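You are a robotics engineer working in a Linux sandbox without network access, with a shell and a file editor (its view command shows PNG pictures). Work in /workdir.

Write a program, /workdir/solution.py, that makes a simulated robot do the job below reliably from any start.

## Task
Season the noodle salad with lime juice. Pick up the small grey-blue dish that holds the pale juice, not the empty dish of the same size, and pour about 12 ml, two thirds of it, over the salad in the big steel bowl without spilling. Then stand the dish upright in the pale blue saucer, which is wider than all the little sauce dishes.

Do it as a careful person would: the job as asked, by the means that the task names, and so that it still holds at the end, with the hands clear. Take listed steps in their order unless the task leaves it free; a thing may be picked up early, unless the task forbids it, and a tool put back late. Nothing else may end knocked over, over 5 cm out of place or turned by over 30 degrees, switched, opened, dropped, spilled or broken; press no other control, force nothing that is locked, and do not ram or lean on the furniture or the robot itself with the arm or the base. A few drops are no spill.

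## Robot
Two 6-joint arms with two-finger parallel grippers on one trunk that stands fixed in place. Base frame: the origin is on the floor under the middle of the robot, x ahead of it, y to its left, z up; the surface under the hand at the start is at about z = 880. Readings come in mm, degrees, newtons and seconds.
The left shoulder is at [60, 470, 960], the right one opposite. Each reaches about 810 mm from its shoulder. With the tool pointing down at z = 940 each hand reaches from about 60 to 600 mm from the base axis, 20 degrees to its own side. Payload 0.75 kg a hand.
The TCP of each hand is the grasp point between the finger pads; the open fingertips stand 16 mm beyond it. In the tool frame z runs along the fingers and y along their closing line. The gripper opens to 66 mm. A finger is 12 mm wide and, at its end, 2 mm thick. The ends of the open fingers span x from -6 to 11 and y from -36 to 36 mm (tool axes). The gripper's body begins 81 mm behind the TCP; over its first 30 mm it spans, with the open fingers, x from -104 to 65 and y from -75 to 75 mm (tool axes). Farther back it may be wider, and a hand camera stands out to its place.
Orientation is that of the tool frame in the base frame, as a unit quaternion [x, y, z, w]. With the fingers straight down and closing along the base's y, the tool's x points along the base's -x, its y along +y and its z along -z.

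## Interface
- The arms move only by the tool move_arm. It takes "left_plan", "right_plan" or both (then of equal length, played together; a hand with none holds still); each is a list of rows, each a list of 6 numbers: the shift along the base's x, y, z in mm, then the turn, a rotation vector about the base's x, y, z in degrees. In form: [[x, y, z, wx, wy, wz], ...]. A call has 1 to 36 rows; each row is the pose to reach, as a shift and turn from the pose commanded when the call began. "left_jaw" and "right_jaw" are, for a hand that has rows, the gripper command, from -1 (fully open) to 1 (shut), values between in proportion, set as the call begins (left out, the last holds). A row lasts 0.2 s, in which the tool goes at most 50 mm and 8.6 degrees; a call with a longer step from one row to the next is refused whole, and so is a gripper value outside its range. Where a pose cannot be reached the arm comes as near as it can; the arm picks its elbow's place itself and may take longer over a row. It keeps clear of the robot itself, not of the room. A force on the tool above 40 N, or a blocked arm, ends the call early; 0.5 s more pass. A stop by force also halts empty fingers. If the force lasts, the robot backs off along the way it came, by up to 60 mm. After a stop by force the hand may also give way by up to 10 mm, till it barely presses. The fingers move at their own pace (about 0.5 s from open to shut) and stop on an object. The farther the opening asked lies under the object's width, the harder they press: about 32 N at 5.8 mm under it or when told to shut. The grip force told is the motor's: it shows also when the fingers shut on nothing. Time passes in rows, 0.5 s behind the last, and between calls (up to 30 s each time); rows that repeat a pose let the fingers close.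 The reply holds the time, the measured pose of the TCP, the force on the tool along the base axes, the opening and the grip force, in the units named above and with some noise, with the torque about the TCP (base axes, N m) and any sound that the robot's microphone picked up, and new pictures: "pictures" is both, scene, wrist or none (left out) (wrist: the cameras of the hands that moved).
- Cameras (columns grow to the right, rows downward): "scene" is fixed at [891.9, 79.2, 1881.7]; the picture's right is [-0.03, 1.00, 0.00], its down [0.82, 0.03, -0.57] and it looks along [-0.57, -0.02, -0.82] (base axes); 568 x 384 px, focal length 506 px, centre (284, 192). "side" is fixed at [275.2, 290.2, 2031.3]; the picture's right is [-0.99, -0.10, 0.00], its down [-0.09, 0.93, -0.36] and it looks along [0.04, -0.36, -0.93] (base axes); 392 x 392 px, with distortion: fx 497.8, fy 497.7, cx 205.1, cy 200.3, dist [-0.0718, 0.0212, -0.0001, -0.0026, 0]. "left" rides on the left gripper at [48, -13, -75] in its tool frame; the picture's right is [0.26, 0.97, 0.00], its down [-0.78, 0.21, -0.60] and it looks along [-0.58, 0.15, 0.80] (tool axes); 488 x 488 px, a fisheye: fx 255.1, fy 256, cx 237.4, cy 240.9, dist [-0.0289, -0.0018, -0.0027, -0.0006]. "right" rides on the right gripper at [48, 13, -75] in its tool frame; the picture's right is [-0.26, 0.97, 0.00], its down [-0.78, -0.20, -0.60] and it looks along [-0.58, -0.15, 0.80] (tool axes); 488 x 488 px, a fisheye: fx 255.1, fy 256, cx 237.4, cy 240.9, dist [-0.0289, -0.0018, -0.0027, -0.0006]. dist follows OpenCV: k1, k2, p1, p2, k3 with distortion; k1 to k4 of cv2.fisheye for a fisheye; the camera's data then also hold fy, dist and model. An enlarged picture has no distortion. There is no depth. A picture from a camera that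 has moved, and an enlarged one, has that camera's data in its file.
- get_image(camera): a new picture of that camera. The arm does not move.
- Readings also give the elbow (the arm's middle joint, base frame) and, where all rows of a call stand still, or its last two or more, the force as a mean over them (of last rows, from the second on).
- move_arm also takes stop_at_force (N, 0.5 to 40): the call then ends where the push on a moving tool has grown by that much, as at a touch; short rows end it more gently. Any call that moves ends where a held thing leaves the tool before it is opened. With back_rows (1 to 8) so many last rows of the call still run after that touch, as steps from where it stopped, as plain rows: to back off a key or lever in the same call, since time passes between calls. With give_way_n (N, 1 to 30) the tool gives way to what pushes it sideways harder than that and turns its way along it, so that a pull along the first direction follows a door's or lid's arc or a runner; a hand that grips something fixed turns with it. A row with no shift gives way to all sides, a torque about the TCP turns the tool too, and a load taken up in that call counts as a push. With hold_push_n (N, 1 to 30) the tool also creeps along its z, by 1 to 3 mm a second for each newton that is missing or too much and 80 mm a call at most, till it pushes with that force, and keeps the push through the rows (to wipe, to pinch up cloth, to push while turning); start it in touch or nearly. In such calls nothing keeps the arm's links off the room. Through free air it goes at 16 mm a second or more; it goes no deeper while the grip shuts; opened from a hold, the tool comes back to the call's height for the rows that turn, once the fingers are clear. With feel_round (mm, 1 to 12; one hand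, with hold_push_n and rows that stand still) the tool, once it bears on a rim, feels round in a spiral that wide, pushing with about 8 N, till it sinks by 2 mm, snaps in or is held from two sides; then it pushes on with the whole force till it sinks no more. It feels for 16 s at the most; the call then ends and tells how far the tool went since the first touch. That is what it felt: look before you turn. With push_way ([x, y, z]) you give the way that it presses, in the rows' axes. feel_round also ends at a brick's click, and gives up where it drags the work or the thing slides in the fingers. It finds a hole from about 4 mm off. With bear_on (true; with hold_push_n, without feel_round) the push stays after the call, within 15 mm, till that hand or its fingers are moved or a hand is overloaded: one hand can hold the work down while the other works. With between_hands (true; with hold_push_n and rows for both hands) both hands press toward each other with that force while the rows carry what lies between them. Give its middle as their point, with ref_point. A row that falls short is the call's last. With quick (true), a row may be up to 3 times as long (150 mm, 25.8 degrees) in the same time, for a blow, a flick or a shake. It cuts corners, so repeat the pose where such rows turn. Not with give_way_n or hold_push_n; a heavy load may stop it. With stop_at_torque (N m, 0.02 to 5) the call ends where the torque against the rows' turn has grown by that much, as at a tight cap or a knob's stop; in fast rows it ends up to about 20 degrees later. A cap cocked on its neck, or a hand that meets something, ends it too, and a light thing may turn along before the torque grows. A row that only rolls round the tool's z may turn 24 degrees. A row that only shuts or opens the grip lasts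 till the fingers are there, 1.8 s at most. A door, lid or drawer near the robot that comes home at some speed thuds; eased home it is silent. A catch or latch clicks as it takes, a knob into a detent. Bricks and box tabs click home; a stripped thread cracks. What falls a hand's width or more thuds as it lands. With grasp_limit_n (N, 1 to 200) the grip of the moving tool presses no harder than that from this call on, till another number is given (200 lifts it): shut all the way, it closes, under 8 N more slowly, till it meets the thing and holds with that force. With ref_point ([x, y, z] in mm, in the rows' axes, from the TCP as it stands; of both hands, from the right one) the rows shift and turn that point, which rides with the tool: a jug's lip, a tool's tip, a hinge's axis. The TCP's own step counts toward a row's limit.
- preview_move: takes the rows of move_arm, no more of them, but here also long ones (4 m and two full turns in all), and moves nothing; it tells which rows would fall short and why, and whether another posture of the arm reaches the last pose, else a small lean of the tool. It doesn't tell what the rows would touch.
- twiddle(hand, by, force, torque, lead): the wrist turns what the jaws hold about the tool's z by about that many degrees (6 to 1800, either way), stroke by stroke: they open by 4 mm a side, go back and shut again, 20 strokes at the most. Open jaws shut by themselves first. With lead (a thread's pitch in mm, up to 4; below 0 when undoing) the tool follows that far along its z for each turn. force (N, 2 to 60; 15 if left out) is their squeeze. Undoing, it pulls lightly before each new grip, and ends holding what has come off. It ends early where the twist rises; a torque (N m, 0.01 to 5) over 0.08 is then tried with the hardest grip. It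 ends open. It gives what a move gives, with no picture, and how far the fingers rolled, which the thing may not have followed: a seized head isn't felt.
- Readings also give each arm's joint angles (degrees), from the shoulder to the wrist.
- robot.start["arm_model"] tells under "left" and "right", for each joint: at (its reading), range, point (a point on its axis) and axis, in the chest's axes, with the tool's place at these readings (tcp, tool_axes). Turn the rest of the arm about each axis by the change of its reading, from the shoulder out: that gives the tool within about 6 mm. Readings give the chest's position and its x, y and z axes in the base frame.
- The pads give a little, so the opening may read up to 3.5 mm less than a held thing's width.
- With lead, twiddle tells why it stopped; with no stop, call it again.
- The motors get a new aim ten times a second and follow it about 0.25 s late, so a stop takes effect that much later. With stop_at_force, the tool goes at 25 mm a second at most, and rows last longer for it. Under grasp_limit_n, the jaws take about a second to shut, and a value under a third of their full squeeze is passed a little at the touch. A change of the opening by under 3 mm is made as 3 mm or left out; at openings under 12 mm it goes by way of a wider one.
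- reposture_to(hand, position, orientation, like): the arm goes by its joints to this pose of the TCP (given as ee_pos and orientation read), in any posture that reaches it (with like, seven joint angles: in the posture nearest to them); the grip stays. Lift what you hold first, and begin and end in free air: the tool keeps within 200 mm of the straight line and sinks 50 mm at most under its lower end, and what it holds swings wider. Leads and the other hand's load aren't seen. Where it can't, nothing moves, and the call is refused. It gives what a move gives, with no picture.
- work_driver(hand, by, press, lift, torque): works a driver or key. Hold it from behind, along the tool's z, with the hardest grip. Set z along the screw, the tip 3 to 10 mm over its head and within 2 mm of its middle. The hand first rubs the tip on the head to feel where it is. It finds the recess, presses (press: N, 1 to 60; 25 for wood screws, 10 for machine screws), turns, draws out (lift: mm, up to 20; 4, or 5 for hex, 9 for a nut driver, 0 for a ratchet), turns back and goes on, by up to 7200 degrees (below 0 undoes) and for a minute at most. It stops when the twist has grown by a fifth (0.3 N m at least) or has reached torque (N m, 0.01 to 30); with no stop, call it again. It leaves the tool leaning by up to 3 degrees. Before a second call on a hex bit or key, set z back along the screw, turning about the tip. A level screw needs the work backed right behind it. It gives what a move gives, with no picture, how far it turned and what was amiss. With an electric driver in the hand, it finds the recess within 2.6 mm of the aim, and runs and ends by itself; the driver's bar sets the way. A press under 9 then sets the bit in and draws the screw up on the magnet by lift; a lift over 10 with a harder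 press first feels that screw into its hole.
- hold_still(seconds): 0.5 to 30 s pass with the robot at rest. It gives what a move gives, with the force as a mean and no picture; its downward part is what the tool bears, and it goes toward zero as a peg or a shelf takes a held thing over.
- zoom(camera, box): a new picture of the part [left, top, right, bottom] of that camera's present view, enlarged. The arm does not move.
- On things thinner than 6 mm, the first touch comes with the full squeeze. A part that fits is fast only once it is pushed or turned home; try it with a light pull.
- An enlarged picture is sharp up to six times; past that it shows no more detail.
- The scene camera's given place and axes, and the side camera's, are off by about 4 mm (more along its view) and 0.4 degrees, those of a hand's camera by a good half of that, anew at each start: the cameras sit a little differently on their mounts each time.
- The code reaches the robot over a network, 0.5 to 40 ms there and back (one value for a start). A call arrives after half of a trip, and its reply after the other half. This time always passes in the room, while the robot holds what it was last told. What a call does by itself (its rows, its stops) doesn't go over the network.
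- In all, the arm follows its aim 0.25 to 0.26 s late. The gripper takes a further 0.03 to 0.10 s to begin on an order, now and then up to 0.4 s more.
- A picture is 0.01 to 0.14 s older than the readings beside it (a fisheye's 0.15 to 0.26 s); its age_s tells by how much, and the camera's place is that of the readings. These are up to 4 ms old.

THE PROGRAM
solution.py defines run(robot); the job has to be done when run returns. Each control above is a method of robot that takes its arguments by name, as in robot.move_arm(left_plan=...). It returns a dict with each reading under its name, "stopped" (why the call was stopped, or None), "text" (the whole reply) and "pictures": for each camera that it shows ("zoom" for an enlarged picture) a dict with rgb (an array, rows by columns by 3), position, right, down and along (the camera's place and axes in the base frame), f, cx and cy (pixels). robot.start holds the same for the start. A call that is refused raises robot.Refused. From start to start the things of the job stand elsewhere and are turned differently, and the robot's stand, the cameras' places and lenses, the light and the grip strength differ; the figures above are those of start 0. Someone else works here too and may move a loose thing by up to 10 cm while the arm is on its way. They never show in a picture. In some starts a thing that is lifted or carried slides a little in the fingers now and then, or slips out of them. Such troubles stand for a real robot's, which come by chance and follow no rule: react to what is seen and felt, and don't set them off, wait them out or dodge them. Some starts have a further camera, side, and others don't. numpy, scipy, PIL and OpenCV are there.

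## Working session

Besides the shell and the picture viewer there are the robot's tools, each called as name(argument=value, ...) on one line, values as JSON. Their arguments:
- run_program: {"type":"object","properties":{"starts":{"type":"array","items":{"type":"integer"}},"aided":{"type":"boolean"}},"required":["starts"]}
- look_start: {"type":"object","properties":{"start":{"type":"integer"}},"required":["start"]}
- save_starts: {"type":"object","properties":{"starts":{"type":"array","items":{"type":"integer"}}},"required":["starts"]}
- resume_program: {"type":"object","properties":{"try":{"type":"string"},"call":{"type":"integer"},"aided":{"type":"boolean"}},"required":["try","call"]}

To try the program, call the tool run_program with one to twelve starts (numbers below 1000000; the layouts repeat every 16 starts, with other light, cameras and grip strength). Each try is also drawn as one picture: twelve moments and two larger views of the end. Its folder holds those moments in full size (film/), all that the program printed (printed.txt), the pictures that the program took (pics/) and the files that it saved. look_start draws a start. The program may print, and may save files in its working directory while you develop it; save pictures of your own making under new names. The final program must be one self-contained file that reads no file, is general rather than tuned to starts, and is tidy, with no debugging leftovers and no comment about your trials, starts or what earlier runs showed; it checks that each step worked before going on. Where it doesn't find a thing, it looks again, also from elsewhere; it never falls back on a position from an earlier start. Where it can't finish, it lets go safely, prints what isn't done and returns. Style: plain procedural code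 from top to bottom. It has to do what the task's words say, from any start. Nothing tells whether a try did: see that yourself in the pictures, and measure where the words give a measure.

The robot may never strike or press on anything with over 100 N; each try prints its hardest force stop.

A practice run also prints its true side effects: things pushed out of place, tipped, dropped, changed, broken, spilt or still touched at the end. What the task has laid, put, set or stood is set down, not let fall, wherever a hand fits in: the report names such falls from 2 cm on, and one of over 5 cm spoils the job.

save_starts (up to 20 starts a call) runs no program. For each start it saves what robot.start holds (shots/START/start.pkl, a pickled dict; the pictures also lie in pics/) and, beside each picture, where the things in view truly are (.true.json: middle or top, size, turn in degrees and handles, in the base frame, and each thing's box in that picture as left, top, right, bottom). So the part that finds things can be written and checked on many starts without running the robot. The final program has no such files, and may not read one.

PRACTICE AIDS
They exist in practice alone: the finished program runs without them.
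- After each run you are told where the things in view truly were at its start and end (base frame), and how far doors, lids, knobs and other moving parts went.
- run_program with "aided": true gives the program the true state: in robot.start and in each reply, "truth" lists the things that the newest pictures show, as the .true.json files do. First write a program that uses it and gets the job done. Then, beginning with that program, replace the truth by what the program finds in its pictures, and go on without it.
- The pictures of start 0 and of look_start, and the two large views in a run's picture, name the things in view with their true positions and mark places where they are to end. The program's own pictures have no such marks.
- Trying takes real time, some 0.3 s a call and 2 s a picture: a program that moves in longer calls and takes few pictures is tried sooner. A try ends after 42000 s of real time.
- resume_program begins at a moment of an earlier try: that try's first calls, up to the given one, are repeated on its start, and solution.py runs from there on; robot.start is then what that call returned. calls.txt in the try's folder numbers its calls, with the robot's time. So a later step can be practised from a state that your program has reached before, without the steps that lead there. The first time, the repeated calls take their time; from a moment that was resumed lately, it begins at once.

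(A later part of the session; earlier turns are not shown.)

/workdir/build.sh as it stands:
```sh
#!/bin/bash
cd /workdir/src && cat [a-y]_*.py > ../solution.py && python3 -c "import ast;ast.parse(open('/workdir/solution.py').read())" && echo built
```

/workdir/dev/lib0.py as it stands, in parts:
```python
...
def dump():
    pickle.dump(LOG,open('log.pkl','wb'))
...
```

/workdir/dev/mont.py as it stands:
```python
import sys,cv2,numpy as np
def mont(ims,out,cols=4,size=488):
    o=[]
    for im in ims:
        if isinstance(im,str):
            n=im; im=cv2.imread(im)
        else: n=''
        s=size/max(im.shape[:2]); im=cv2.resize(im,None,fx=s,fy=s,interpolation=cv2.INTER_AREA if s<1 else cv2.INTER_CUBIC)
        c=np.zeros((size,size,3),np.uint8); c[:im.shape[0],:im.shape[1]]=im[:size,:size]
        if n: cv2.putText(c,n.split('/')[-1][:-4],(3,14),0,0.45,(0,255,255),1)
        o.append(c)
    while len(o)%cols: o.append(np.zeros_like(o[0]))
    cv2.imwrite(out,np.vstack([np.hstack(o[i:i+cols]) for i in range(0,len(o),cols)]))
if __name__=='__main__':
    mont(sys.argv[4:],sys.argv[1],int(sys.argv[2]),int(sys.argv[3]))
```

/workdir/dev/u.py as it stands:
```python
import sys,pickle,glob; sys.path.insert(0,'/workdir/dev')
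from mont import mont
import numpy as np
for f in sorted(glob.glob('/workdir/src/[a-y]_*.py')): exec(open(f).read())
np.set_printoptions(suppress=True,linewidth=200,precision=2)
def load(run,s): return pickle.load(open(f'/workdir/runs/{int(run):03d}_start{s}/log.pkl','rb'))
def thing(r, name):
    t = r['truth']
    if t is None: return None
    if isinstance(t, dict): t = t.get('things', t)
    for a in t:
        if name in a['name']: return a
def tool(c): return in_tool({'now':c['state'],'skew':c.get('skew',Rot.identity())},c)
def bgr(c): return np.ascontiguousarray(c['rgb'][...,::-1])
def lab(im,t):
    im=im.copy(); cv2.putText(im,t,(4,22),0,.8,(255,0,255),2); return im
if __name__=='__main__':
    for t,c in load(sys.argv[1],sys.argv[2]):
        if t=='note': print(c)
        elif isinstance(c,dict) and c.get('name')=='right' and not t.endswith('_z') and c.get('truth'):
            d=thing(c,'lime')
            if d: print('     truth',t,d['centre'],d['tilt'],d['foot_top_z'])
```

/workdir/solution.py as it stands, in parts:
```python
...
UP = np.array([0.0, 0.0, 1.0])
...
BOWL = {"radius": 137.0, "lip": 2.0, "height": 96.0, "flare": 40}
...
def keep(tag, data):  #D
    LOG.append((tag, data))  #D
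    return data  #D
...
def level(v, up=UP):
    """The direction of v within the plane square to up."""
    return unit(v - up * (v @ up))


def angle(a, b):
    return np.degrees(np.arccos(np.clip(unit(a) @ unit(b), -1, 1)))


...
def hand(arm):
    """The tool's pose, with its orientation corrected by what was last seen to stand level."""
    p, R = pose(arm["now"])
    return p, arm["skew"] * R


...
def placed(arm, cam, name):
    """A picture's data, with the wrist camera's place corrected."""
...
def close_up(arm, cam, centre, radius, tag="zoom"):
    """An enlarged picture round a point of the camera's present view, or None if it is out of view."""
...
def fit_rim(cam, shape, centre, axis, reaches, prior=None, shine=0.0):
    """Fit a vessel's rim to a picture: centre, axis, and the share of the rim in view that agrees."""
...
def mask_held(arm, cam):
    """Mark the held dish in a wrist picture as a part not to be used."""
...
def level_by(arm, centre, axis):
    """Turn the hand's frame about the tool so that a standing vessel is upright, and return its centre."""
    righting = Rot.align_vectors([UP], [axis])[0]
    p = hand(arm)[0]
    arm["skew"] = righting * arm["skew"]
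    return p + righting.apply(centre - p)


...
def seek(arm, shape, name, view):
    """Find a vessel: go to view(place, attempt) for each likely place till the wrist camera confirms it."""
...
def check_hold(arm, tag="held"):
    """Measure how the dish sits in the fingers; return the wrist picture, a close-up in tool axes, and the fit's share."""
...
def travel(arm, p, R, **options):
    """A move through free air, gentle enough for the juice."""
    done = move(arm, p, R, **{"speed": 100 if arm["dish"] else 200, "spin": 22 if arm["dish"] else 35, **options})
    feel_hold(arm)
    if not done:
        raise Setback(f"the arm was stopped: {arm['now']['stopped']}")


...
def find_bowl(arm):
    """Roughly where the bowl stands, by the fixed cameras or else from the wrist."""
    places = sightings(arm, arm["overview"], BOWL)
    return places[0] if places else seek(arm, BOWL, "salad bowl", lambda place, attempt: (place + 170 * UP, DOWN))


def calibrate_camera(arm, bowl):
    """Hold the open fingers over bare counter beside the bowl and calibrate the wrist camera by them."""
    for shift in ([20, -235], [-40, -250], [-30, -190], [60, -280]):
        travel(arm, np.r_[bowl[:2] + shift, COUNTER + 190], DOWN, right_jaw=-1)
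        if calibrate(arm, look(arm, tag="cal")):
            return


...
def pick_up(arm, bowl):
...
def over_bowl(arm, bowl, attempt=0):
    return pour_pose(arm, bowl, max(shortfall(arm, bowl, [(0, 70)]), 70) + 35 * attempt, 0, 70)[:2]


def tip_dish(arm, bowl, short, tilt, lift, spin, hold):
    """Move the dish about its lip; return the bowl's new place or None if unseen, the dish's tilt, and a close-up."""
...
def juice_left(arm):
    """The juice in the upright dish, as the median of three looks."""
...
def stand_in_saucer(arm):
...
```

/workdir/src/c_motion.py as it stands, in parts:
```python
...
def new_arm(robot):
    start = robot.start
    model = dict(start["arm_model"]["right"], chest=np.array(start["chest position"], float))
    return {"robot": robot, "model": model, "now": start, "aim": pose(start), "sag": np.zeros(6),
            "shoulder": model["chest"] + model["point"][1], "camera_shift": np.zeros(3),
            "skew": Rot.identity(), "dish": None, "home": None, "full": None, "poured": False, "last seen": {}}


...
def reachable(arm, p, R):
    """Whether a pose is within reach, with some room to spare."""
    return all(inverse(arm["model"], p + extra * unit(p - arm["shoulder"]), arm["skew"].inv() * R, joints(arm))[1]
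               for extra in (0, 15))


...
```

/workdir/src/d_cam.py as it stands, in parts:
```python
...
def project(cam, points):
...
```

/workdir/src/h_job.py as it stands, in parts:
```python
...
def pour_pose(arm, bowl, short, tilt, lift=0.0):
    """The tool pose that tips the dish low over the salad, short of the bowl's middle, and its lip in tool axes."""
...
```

View /workdir/dev/m.png

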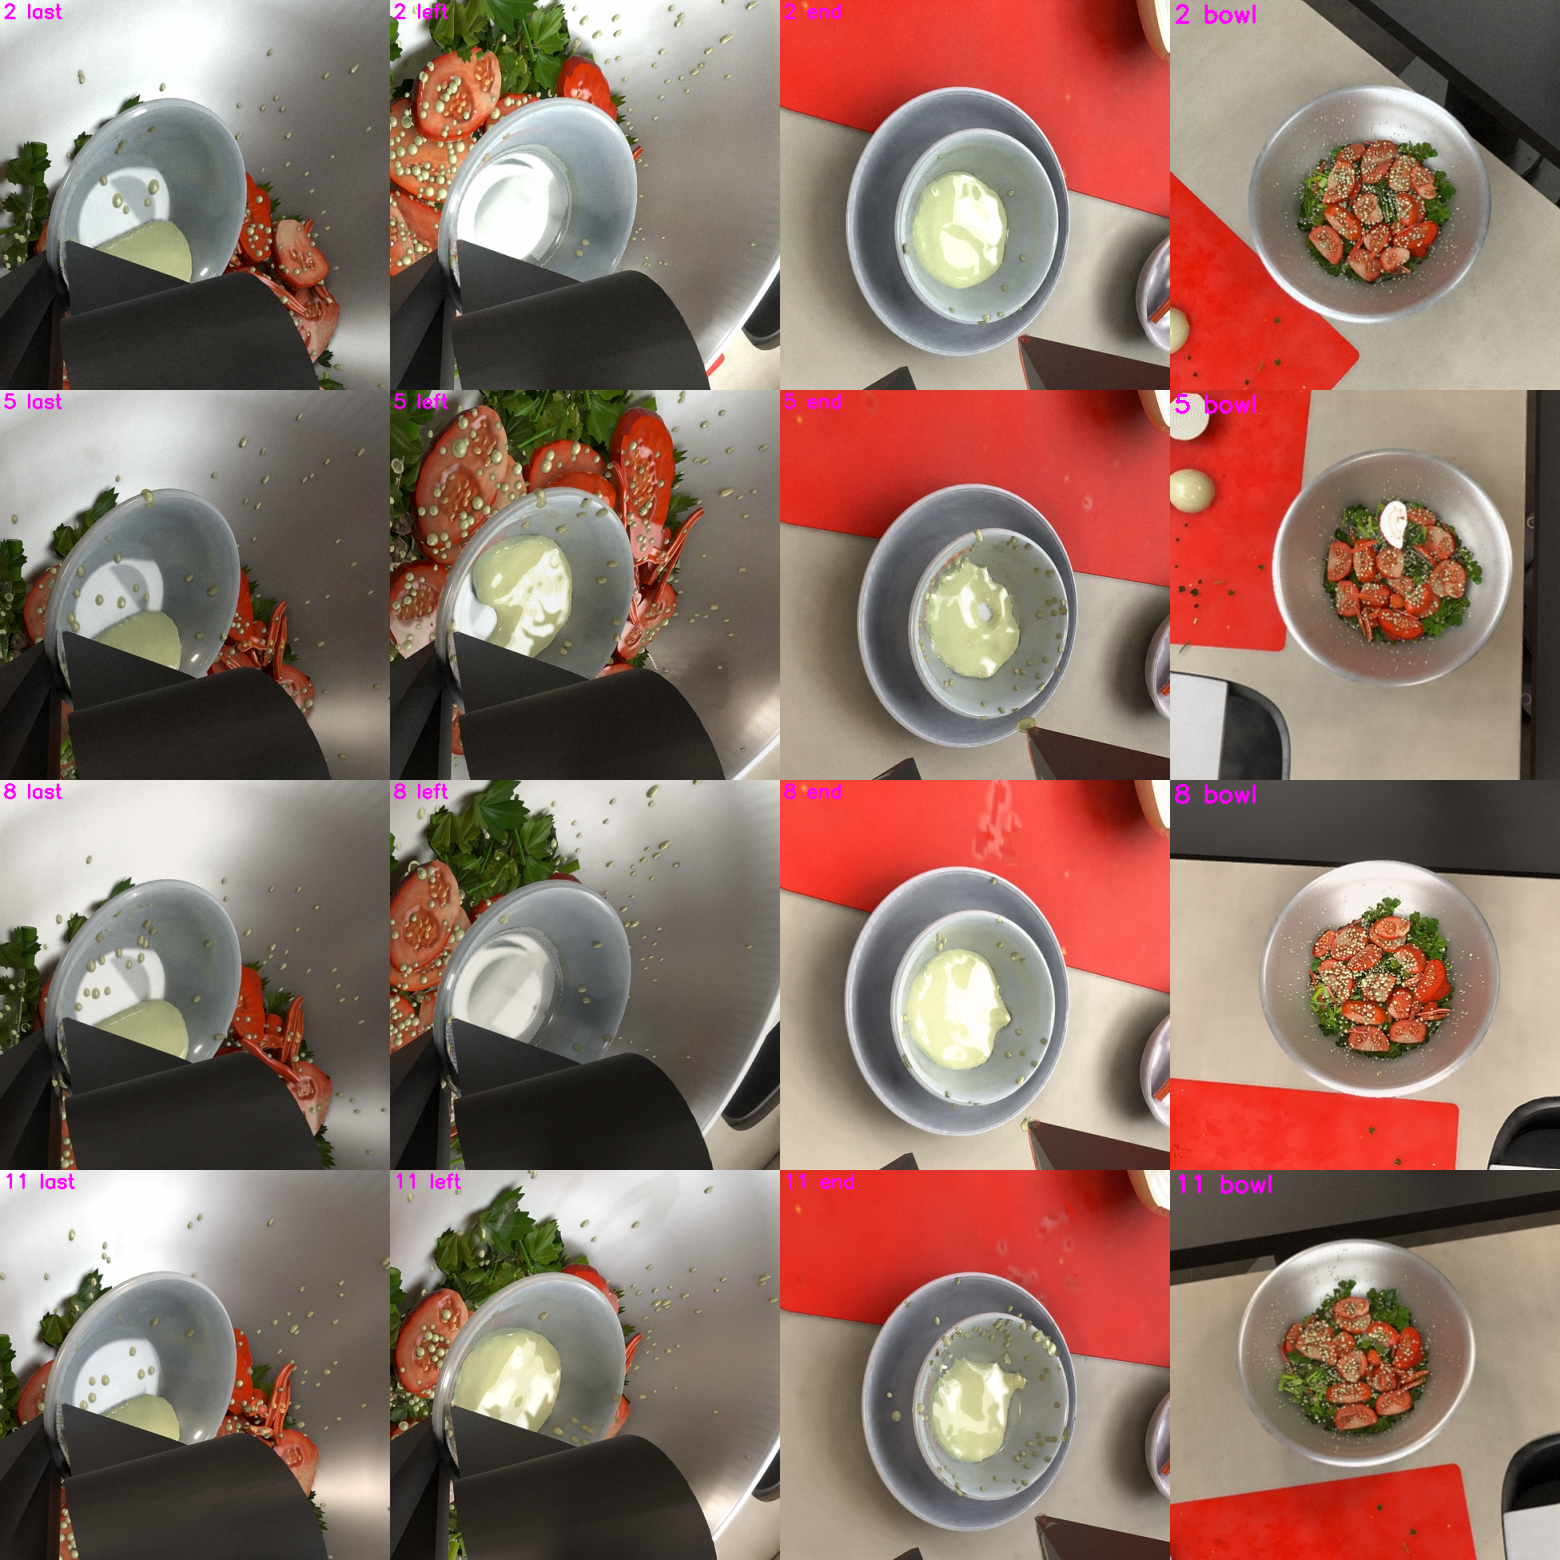

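```bash
cd /workdir/dev && cat > y1.py <<'E'
from u import *
run=sys.argv[1]
for s in sys.argv[2:]:
    L=load(run,s); B=np.array(thing(L[0][1],'steel')['centre'])*[1,1,0]; print('start',s)
    first={}
    for t,c in L:
        if isinstance(c,dict) and c.get('truth') and not t.endswith('_z'):
            d=thing(c,'lime'); out=[]
            for x in c['truth']:
                p=np.array(x.get('centre',[0,0,0]))-B
                if np.linalg.norm(p[:2])<130 and ('tomato' in x['name']):
                    k=(x['name'][-6:],tuple(x['size'])); first.setdefault(k,[p,p])
                    if np.linalg.norm(p-first[k][1])>6: out.append(f"{first[k][0].astype(int).tolist()}->{np.linalg.norm(p-first[k][0]):.0f}"); first[k][1]=p
            if out and d: print('  ',t,d['tilt'],'low',d['foot_top_z'][0],*out)
E
python3 y1.py 13 2 5 8 11; python3 - <<'E'
from u import *
o=[]
for s in (2,5,8,11):
    L=load(13,s)
    T=[c for t,c in L if t=='tip']; af=[c for t,c in L if t=='after']
    for c in (T[0],T[4],T[6],af[0]): o.append(bgr(c)[:330,60:430])
mont(o,'m.png',4,370)
E
```

```text
start 2
   tip 31 low 927.0 [-45, -1, 910]->38 [-47, -52, 914]->9 [-66, 5, 916]->7 [-53, -78, 926]->17 [-75, 4, 921]->11
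   tip 34 low 929.0 [-66, 5, 916]->13 [-75, 4, 921]->17
   tip 37 low 926.0 [-45, -1, 910]->46 [-47, -52, 914]->18 [-53, -78, 926]->27 [-75, 4, 921]->24
   tip 2 low 962.0 [-45, -1, 910]->42 [-25, -41, 917]->27
start 5
   tip 26 low 936.0 [-47, -52, 914]->7 [-53, -78, 926]->12 [-25, -41, 917]->12 [-45, -1, 910]->12
   tip 29 low 938.0 [-47, -52, 914]->16 [-75, 4, 921]->6 [-45, -1, 910]->26 [-66, 5, 916]->6 [-53, -78, 926]->30
   tip 38 low 937.0 [-45, -1, 910]->21
   tip 5 low 943.0 [-45, -1, 910]->23
start 8
   tip 28 low 936.0 [-47, -52, 914]->6 [-53, -78, 926]->8 [-45, -1, 910]->18 [-66, 5, 916]->6
   tip 31 low 934.0 [-47, -52, 914]->14 [-45, -1, 910]->12 [-53, -78, 926]->14 [-25, -41, 917]->28
   tip 38 low 931.0 [-45, -1, 910]->25 [-75, 4, 921]->8
start 11
   tip 30 low 937.0 [-45, -1, 910]->18 [-53, -78, 926]->7 [-75, 4, 921]->7 [-66, 5, 916]->6
   left 2 low 957.0 [-47, -52, 914]->9 [-25, -41, 917]->6
   after 1 low 1013.0 [-53, -78, 926]->13 [-45, -1, 910]->23
```

View /workdir/dev/m.png

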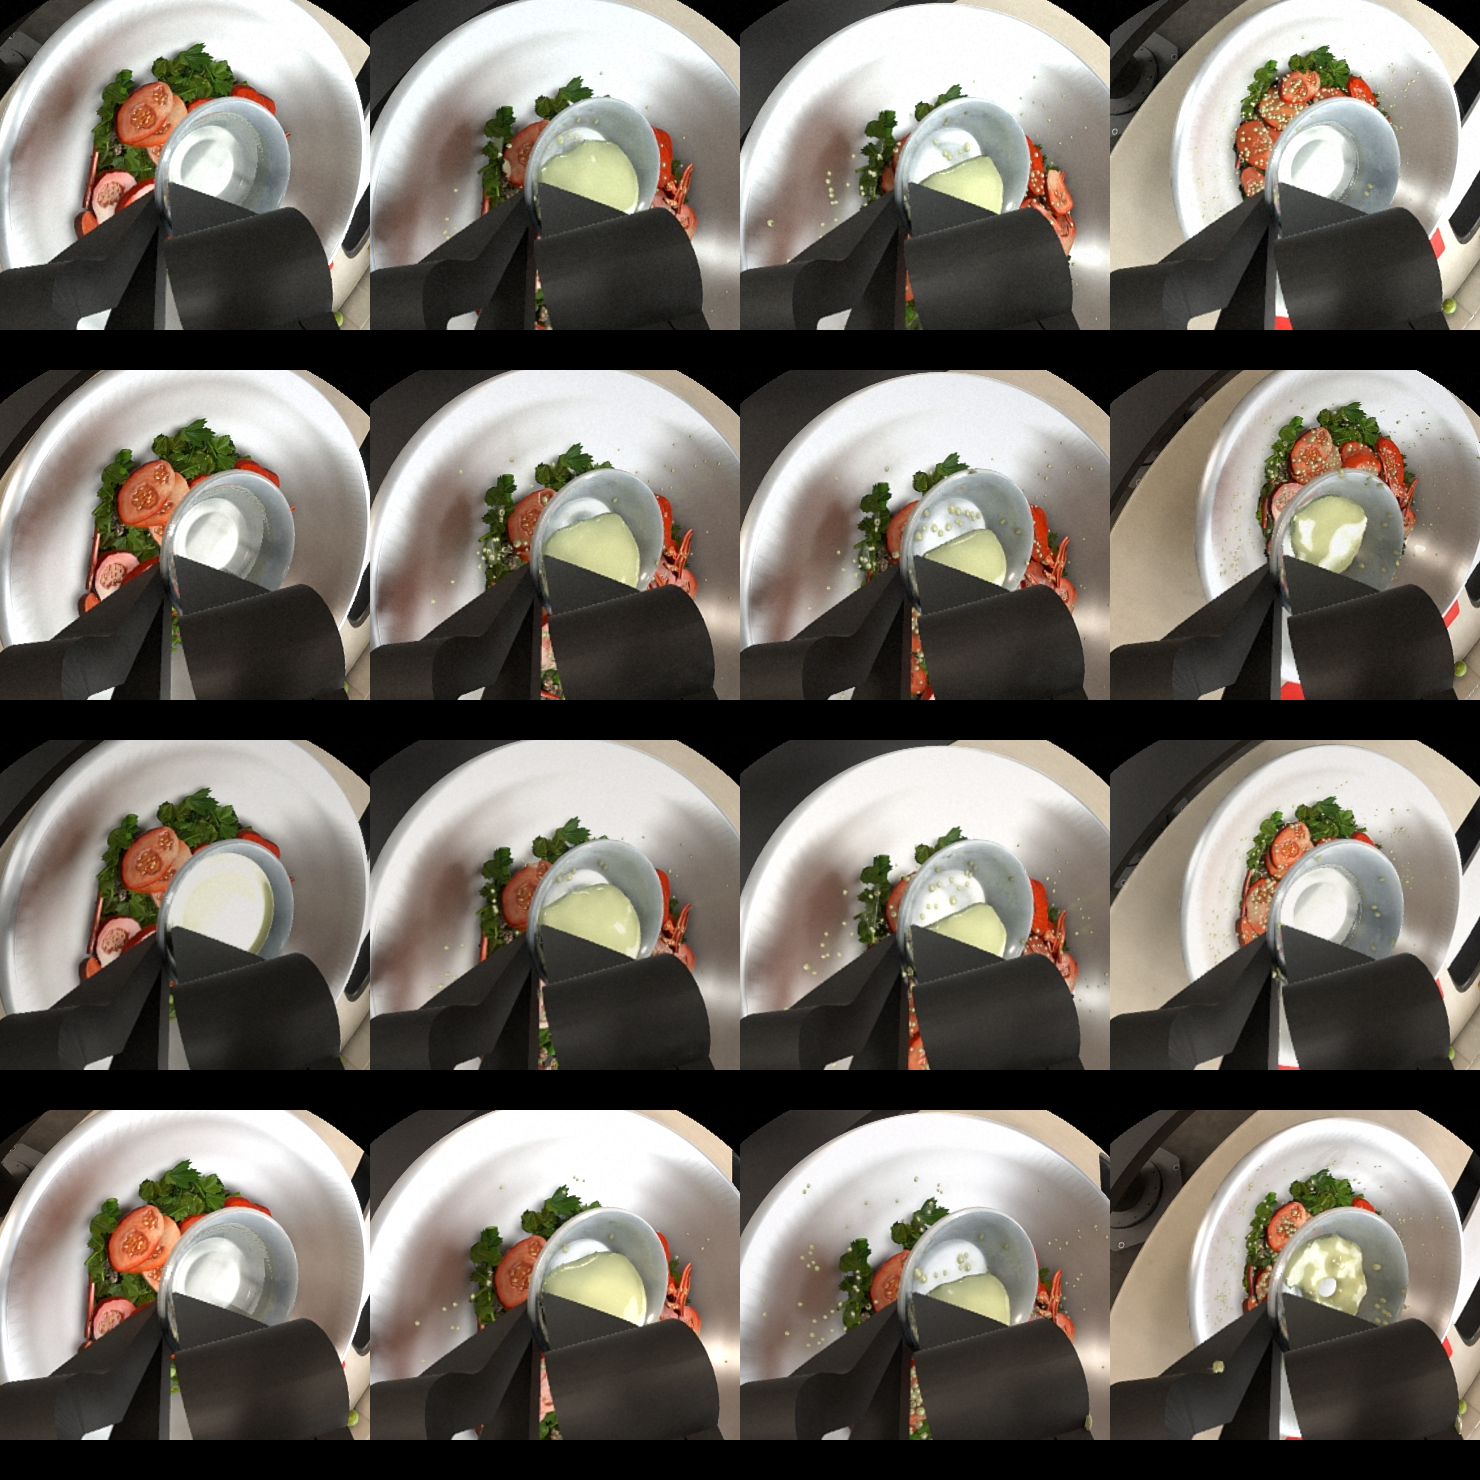

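```bash
cd /workdir/dev && python3 - <<'E'
from u import *
for run,s in ((13,2),(13,5),(13,11),(11,5)):
    L=load(run,s); B=np.array(thing(L[0][1],'steel')['centre'])*[1,1,0]; print('start',run,s)
    H={}
    for t,c in L:
        if isinstance(c,dict) and c.get('truth') and not t.endswith('_z'):
            for x in c['truth']:
                p=np.array(x.get('centre',[0,0,0]))-B
                if np.linalg.norm(p[:2])<130 and 'bowl' not in x['name'] and 'dish' not in x['name'] and 'crumb' not in x['name']:
                    H.setdefault((x['name'][-6:],tuple(int(v) for v in x['size'])),[]).append((c.get('state',c)['time_s'],p,t))
    t_after=[c['state']['time_s'] for t,c in L if t=='after'][0]; print(' after at',t_after)
    for k,h in H.items():
        if h[-1][0]>t_after+3:
            print('  ',k,h[0][1].astype(int).tolist(),' '.join(f'{t:.0f}:{np.linalg.norm(p-h[0][1]):.0f}' for t,p,_ in h if t>45))
E
```

```text
start 13 2
 after at 96.5
   ('chilli', (11, 49, 3)) [9, -79, 909] 104:7 111:8 114:8 127:8 129:8 129:8
   (' herbs', (35, 39, 11)) [6, -66, 903] 127:5 129:5 129:5
   (' herbs', (42, 43, 11)) [42, -58, 903] 104:12 104:12 111:12 114:12 127:12 129:12 129:12
   ('chilli', (27, 11, 3)) [31, -26, 922] 127:31 129:31 129:31
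start 13 5
 after at 93.9
   ('chilli', (11, 49, 3)) [9, -79, 909] 124:19 126:19 126:19
   (' herbs', (42, 43, 11)) [42, -58, 903] 102:16 105:16 108:16 111:16 124:16 126:16 126:16
start 13 11
 after at 144.8
   ('chilli', (11, 49, 3)) [9, -79, 909] 55:0 58:0 60:0 65:0 72:0 75:0 79:0 145:28 178:27 180:27 180:27
   (' herbs', (35, 39, 11)) [6, -66, 903] 55:0 58:0 60:0 65:0 72:0 75:0 79:0 153:19 156:19 159:19 162:19 178:19 180:19 180:19
   (' herbs', (42, 43, 11)) [42, -58, 903] 55:0 58:0 60:0 65:0 72:0 75:0 79:0 159:4 162:4 178:3 180:3 180:3
start 11 5
 after at 93.4
   ('tomato', (29, 34, 19)) [-53, -78, 926] 51:0 56:0 60:0 65:0 70:8 77:8 82:8 86:8 93:8 122:8
   ('chilli', (11, 49, 3)) [9, -79, 909] 93:7 122:7
   ('tomato', (42, 47, 7)) [-47, -52, 914] 51:0 56:0 60:0 65:0 70:7 77:7 82:7 86:7 93:7 122:7
   ('chilli', (38, 19, 3)) [-75, -46, 918] 51:1 56:1 60:1 65:1 70:7 77:7 82:7 86:7 93:7 122:7
   (' herbs', (38, 40, 11)) [-32, -63, 903] 51:0 56:0 60:0 65:0 70:1 77:1 82:1 86:1 93:1 122:1
   (' herbs', (35, 39, 11)) [6, -66, 903] 93:0 122:0
   ('tomato', (48, 48, 7)) [-25, -41, 917] 51:0 56:0 60:0 65:0 93:36 122:36
   (' herbs', (42, 43, 11)) [42, -58, 903] 122:2
```

```bash
cd /workdir/dev && python3 - <<'E'
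from u import *
L=load(13,2); B=np.array(thing(L[0][1],'steel')['centre'])*[1,1,0]
for t,c in L:
    if t in('end_bowl','tip_z','tip','after_z') and c.get('truth') is not None: print(t,len(c['truth']),end='; ')
c=[c for t,c in L if t=='end_bowl'][0]
print([(x['name'][-7:],(np.array(x.get('centre',x.get('top')))-B).astype(int).tolist()) for x in c['truth']])
import json
A={}
for f in glob.glob('/workdir/shots/*/**/*.true.json',recursive=True):
    j=json.load(open(f)); j=j.get('things',j) if isinstance(j,dict) else j
    b=[x for x in j if 'steel' in x['name']]
    if not b: continue
    B=np.array(b[0]['centre'])*[1,1,0]
    for x in j:
        if 'centre' in x and np.linalg.norm((x['centre']-B)[:2])<130: A[(x['name'][-7:],tuple(x['size']))]=((x['centre']-B).astype(int).tolist(),x['foot_top_z'])
for run in (10,11,13):
  for d in glob.glob(f'/workdir/runs/{run:03d}_start*'):
    L=load(run,d.split('start')[1]); B=np.array(thing(L[0][1],'steel')['centre'])*[1,1,0]; n=0
    for t,c in L:
        n+=t=='tip'
        if n>2: break
        if isinstance(c,dict) and c.get('truth'):
            for x in c['truth']:
                if 'centre' in x and np.linalg.norm((x['centre']-B)[:2])<130 and 'dish' not in x['name']: A.setdefault((x['name'][-7:],tuple(x['size'])),((x['centre']-B).astype(int).tolist(),x['foot_top_z']))
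pickle.dump(A,open('salad.pkl','wb'))
for k,v in sorted(A.items()): 
    if 'pork' not in k[0]: print(k[0],[int(a) for a in k[1]],v[0],[int(a) for a in v[1]],end=' ; ')
print(len(A))
c=[c for t,c in load(13,2) if t=='loc'][3]; cv2.imwrite('m.png',cv2.resize(bgr(c)[:300,50:450],None,fx=2.2,fy=2.2))
E
```

```text
tip 16; tip_z 16; tip 16; tip_z 16; tip 16; tip_z 16; tip 16; tip_z 16; tip 16; tip_z 16; tip 16; tip_z 16; tip 16; tip_z 16; tip 16; tip_z 16; tip 16; tip_z 16; tip 16; tip_z 16; after_z 16; end_bowl 16; [('e juice', [195, -288, 898]), ('ad bowl', [0, 0, 929]), ('saucer', [194, -290, 884]), (' saucer', [194, -290, 891]), (' chilli', [323, -288, 896]), ('f onion', [274, -185, 895]), (' strips', [324, -298, 890]), (' chilli', [330, -291, 895]), (' chilli', [347, -303, 901]), (' chilli', [347, -307, 899]), ('f onion', [266, -94, 895]), ('d herbs', [46, -64, 912]), (' chilli', [11, -72, 911]), ('ing mat', [270, -84, 881]), ('d herbs', [10, -68, 904]), (' chilli', [34, -48, 900])]
 chilli [7, 18, 3] [-4, 38, 914] [913, 915] ;  chilli [11, 18, 3] [29, 45, 917] [915, 920] ;  chilli [11, 19, 3] [21, 54, 919] [914, 924] ;  chilli [11, 28, 3] [-13, 49, 916] [907, 924] ;  chilli [11, 49, 3] [9, -79, 909] [908, 911] ;  chilli [27, 11, 3] [31, -26, 922] [918, 925] ;  chilli [38, 19, 3] [-75, -46, 918] [902, 933] ;  chilli [39, 6, 3] [37, 63, 916] [913, 919] ;  chilli [39, 16, 3] [10, -34, 913] [908, 918] ;  tomato [20, 17, 5] [-5, 45, 910] [908, 913] ;  tomato [21, 23, 6] [28, 58, 911] [908, 914] ;  tomato [29, 34, 19] [-53, -78, 926] [914, 938] ;  tomato [31, 42, 5] [-45, -1, 910] [908, 913] ;  tomato [35, 54, 6] [-10, 64, 919] [910, 927] ;  tomato [37, 37, 6] [-34, 37, 911] [908, 914] ;  tomato [38, 41, 6] [-3, 72, 915] [906, 924] ;  tomato [40, 32, 10] [-31, 28, 919] [914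, 924] ;  tomato [42, 47, 7] [-47, -52, 914] [905, 923] ;  tomato [45, 30, 5] [-75, 4, 921] [918, 924] ;  tomato [45, 44, 6] [-66, 5, 916] [912, 920] ;  tomato [48, 48, 7] [-25, -41, 917] [907, 927] ; ad bowl [278, 278, 98] [0, 0, 929] [880, 978] ; d herbs [33, 45, 11] [-8, 67, 903] [897, 908] ; d herbs [35, 39, 11] [6, -66, 903] [897, 908] ; d herbs [36, 40, 11] [22, -36, 903] [897, 908] ; d herbs [38, 38, 11] [-15, -40, 903] [897, 908] ; d herbs [38, 40, 11] [-32, -63, 903] [897, 908] ; d herbs [39, 39, 11] [-36, -20, 903] [897, 908] ; d herbs [41, 42, 11] [-56, -44, 903] [897, 908] ; d herbs [41, 48, 25] [-46, 57, 910] [897, 922] ; d herbs [42, 43, 11] [42, -58, 903] [897, 908] ; d herbs [43, 40, 11] [63, -32, 903] [897, 908] ; d herbs [46, 56, 40] [-77, -10, 917] [897, 938] ; 41
```

```bash
cd /workdir/dev && python3 - <<'E'
from u import *
class Rb: pass
rb=Rb(); rb.start=load(13,2)[0][1]; arm=new_arm(rb)
c=[c for t,c in load(13,2) if t=='tip'][0]; arm['now']=c['state']; arm['dish']=c['dish']
import json
Bs=[]
for s in range(16):
    j=json.load(open(glob.glob(f'/workdir/shots/{s}/**/*scene*.true.json',recursive=True)[0])); j=j.get('things',j) if isinstance(j,dict) else j
    b=[x for x in j if 'steel' in x['name']][0]['centre']; d=[x for x in j if 'lime' in x['name']][0]
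    B=np.r_[b[:2],976.]
    sh=next((short for short in range(-60, 200, 10) if all(reachable(arm, *pour_pose(arm, B, short, *st)[:2]) for st in [(0,30),(13,0),(40,0)])))
    print(s,b[:2],d['centre'][:2],d['yaw'],'short',sh,end=' | ')
L=load(13,2); c=[c for t,c in L if t=='loc'][3]
B=np.array([410,70,915.]); 
import re
b=np.array(re.findall(r'-?[\d.]+',[x for t,x in L if t=='note' and x.startswith('  bowl')][0])[:3],float)
x,y=np.meshgrid(np.arange(-130,130,.33),np.arange(-130,130,.33),indexing='ij')
def top(c,B):
    uv=project(c,np.c_[x.ravel()+B[0],y.ravel()+B[1],np.full(x.size,B[2])]).reshape(*x.shape,2).astype(np.float32)
    im=cv2.remap(bgr(c),uv[...,0],uv[...,1],cv2.INTER_CUBIC)
    for k in (-50,0,50):
        p=int((k+130)/.33); im[p,::4]=255; im[::4,p]=255
    return im
fit=[x for t,x in L if t=='note' and x.startswith('  coarse')]
e=[c for t,c in L if t=='end_bowl'][0]
cv2.imwrite('m.png',np.hstack([top(c,np.r_[b[:2],b[2]-61]),top(e,B)]))
E
```

```text
0 [360.0, 20.0] [340.0, -212.0] 140.0 short -60 | 1 [360.0, 170.0] [329.0, -220.0] -17.0 short 40 | 2 [410.0, 70.0] [396.0, -143.0] -139.0 short -20 | 3 [360.0, 20.0] [419.0, -222.0] 57.0 short -60 | 4 [360.0, 20.0] [351.0, -346.0] 131.0 short -60 | 5 [360.0, 20.0] [335.0, -281.0] -12.0 short -60 | 6 [360.0, 20.0] [321.0, -335.0] -172.0 short -60 | 7 [360.0, 70.0] [300.0, -156.0] 78.0 short -50 | 8 [360.0, 70.0] [394.0, -148.0] 19.0 short -50 | 9 [360.0, 120.0] [422.0, -161.0] 101.0 short 0 | 10 [360.0, 120.0] [286.0, -82.0] 154.0 short 0 | 11 [410.0, 20.0] [482.0, -290.0] 88.0 short -60 | 12 [410.0, 70.0] [464.0, -142.0] 178.0 short -20 | 13 [360.0, 120.0] [432.0, -116.0] 44.0 short 0 | 14 [410.0, 70.0] [405.0, -246.0] -94.0 short -20 | 15 [410.0, 70.0] [327.0, -129.0] 133.0 short -20 | 
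```

View /workdir/dev/m.png

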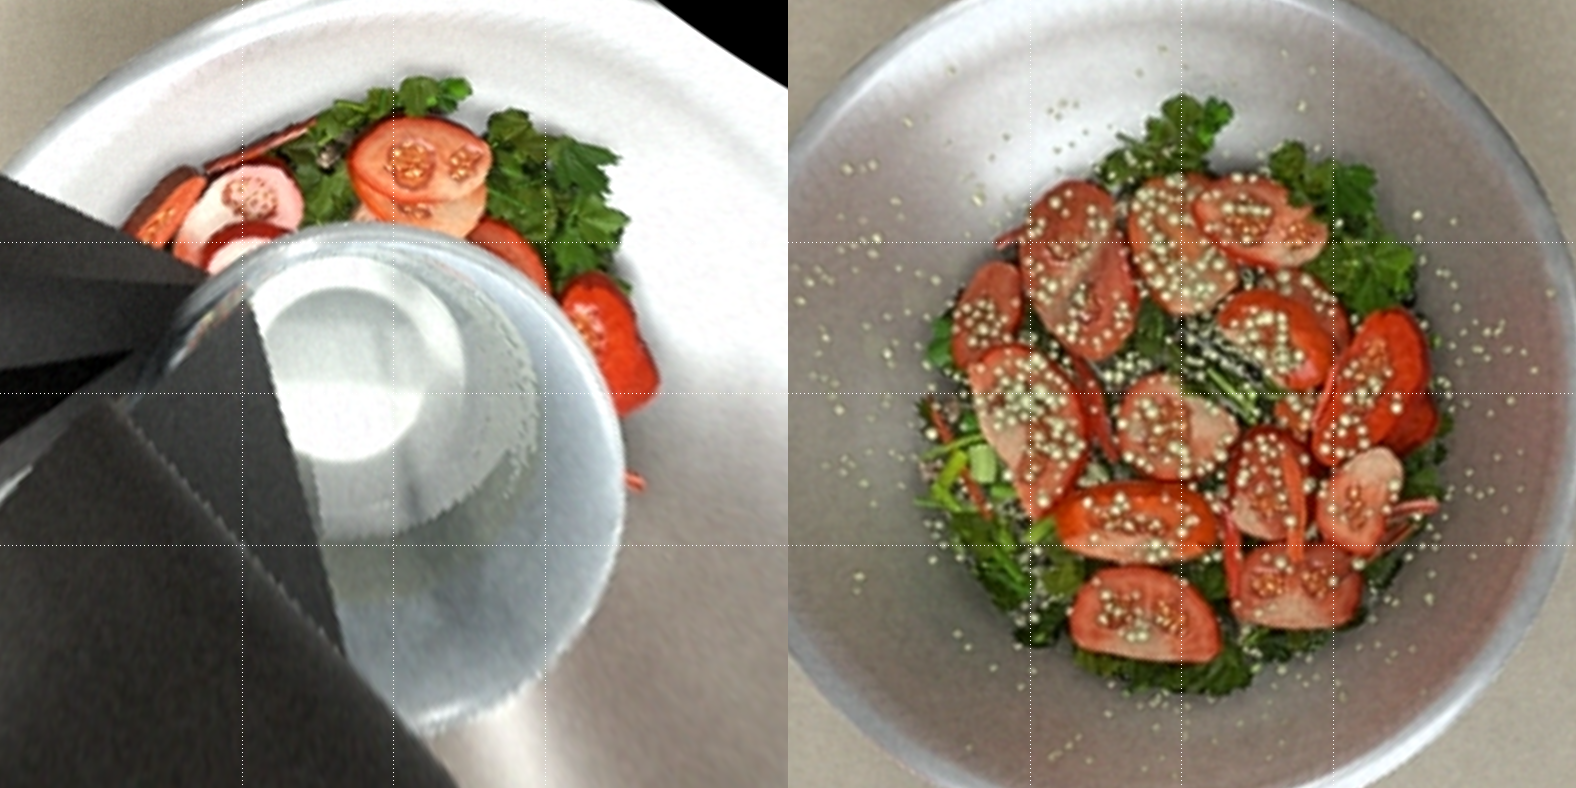

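```bash
cd /workdir && cat > src/z_x5.py <<'E'
def thing(r, name):
    return [a for a in r['truth'] if name in a['name']][0]
def survey(arm, bowl, tag):
    for off in ((-55, -50), (-55, 40), (35, 45), (40, -50)):
        p, R, lip = pour_pose(arm, bowl + np.r_[off, 0] + [20, 0, 0], 0, 0, 70)
        if reachable(arm, p, R):
            travel(arm, p, R)
            keep(tag, {'truth': arm['robot'].get_image(camera='scene')['truth']})
            keep(tag, {'truth': arm['robot'].get_image(camera='right')['truth']})
def tip2(arm, bowl, off, tilt, spin, hold, speed=40):
    off = np.r_[off, 0]
    p, R, lip = pour_pose(arm, bowl + off, 0, tilt, 0)
    travel(arm, p, R, speed=speed, spin=spin, point=lip, hold=hold)
    cam, near, _ = check_hold(arm, "tip")
    centre, axis, share = fit_rim(mask_held(arm, cam), BOWL, bowl, UP, (6, 3, 2, 1.2))
    keep("note", f"  bowl {centre.round(1)} tilt {angle(axis, UP):.1f} q {share:.2f}")
    if share > 0.3 and angle(axis, UP) < 4 and np.linalg.norm(centre - bowl) < 15: bowl = level_by(arm, centre, axis)
    up = hand(arm)[1].inv().apply(UP)
    keep("note", f"  POUR asked {tilt:.1f} tilt {angle(arm['dish'][1], up):.1f}")
    return bowl
def job(robot, arm):
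    pictures = robot.start["pictures"]
    arm["overview"] = [placed(arm, pictures[name], name) for name in ("scene", "side") if name in pictures]
    bowl = find_bowl(arm)
    calibrate_camera(arm, bowl)
    arm['spare grips'] = 0
    k = int(thing(robot.start, 'lime')['yaw'])
    v = OPT[min(OPT, key=lambda a: abs(a - k))]
    keep('note', f'  ! variant {v}')
    pick_up(arm, bowl)
    bowl = seek(arm, BOWL, "salad bowl", lambda place, attempt: over_bowl(arm, place, attempt))
    if v == 'fast': survey(arm, bowl, 'pre')
    for tilt, lift in ((0, 30), (12, 8)):
        seen, tilt = tip_dish(arm, bowl, 30, tilt, lift, 6, 3)
        bowl = bowl if seen is None else seen
    O = 30 * level(arm["shoulder"] - bowl)[:2]
    ring = lambda a, r=32: r * np.array([np.cos(np.radians(a)), np.sin(np.radians(a))]) + [10, -5]
    plan = {'fast': [(O, 16, 3, 3), (O, 35, 9, 12)],
            'slow': [(O, 17, 3, 3)] + [(O, t, 0.7, 6) for t in range(19, 36, 2)],
            'drizzle': [(ring(240), 17, 3, 3)] + [(ring(240 + 55 * i), t, 3, 8, 20) for i, t in enumerate((21, 23.5, 26, 29, 32, 35))],
            'centre': [((15, 5), 17, 3, 3)] + [((15, 5), t, 3, 10) for t in range(20, 36, 3)]}[v]
    for step in plan:
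        bowl = tip2(arm, bowl, *step)
    tip_dish(arm, bowl, 30, 0, 20, 10, 3)
    juice_left(arm)
    travel(arm, *over_bowl(arm, bowl), speed=60)
    survey(arm, bowl, 'post')
    close_up(arm, arm["overview"][-1], bowl, 220, "end_bowl")
    arm['poured'] = True
    stand_in_saucer(arm)
OPT = {140: 'fast', 57: 'slow', 131: 'drizzle', -172: 'centre'}
E
./build.sh && cat src/z_x5.py >> solution.py && cat > dev/y2.py <<'E'
from u import *
import os,re
A=pickle.load(open('salad.pkl','rb'))
run=sys.argv[1]; S=sorted(int(d.split('start')[1]) for d in glob.glob(f'/workdir/runs/{int(run):03d}_start*'))
def items(c,B): return [((x['name'][-7:],tuple(x['size'])),np.array(x['centre'])-B) for x in c['truth'] if 'centre' in x and np.linalg.norm((x['centre']-B)[:2])<130 and 'dish' not in x['name'] and 'bowl' not in x['name']]
P=pickle.load(open('salad2.pkl','rb')) if os.path.exists('salad2.pkl') else {}
LL={s:load(run,s) for s in S}
for s,L in LL.items():
    B=np.array(thing(L[0][1],'steel')['centre'])*[1,1,0]
    for t,c in L:
        if t in('pre','start','cal'):
            for k,p in items(c,B):
                if all(np.linalg.norm(p-q)>4 for q in P.setdefault(k,[])): P[k].append(p)
for k,v in A.items(): P.setdefault(k,[np.array(v[0])])
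pickle.dump(P,open('salad2.pkl','wb'))
for s,L in LL.items():
    B=np.array(thing(L[0][1],'steel')['centre'])*[1,1,0]; D={}
    for t,c in L:
        if t in('post','after','left') and c.get('truth'):
            for k,p in items(c,B):
                if k in P: D[k]=min(np.linalg.norm(p-q) for q in P[k])
    T=sorted([d for k,d in D.items() if 'tomato' in k[0]])[::-1]; O=sorted([(d,k[0][-4:]) for k,d in D.items() if 'tomato' not in k[0]])[::-1]
    N=[c for t,c in L if t=='note']
    print(s,*[n.strip()[2:] for n in N if n.startswith('  !')],f'n{len(T)} mean {np.mean(T or [0]):.0f}',np.array(T[:5]).round().astype(int),'other',[f'{d:.0f}{k}' for d,k in O[:3]],'top',max([float(n.split()[4]) for n in N if 'POUR' in n] or [0]),*[n.strip() for n in N if 'LEFT' in n])
E
```

```text
built
```

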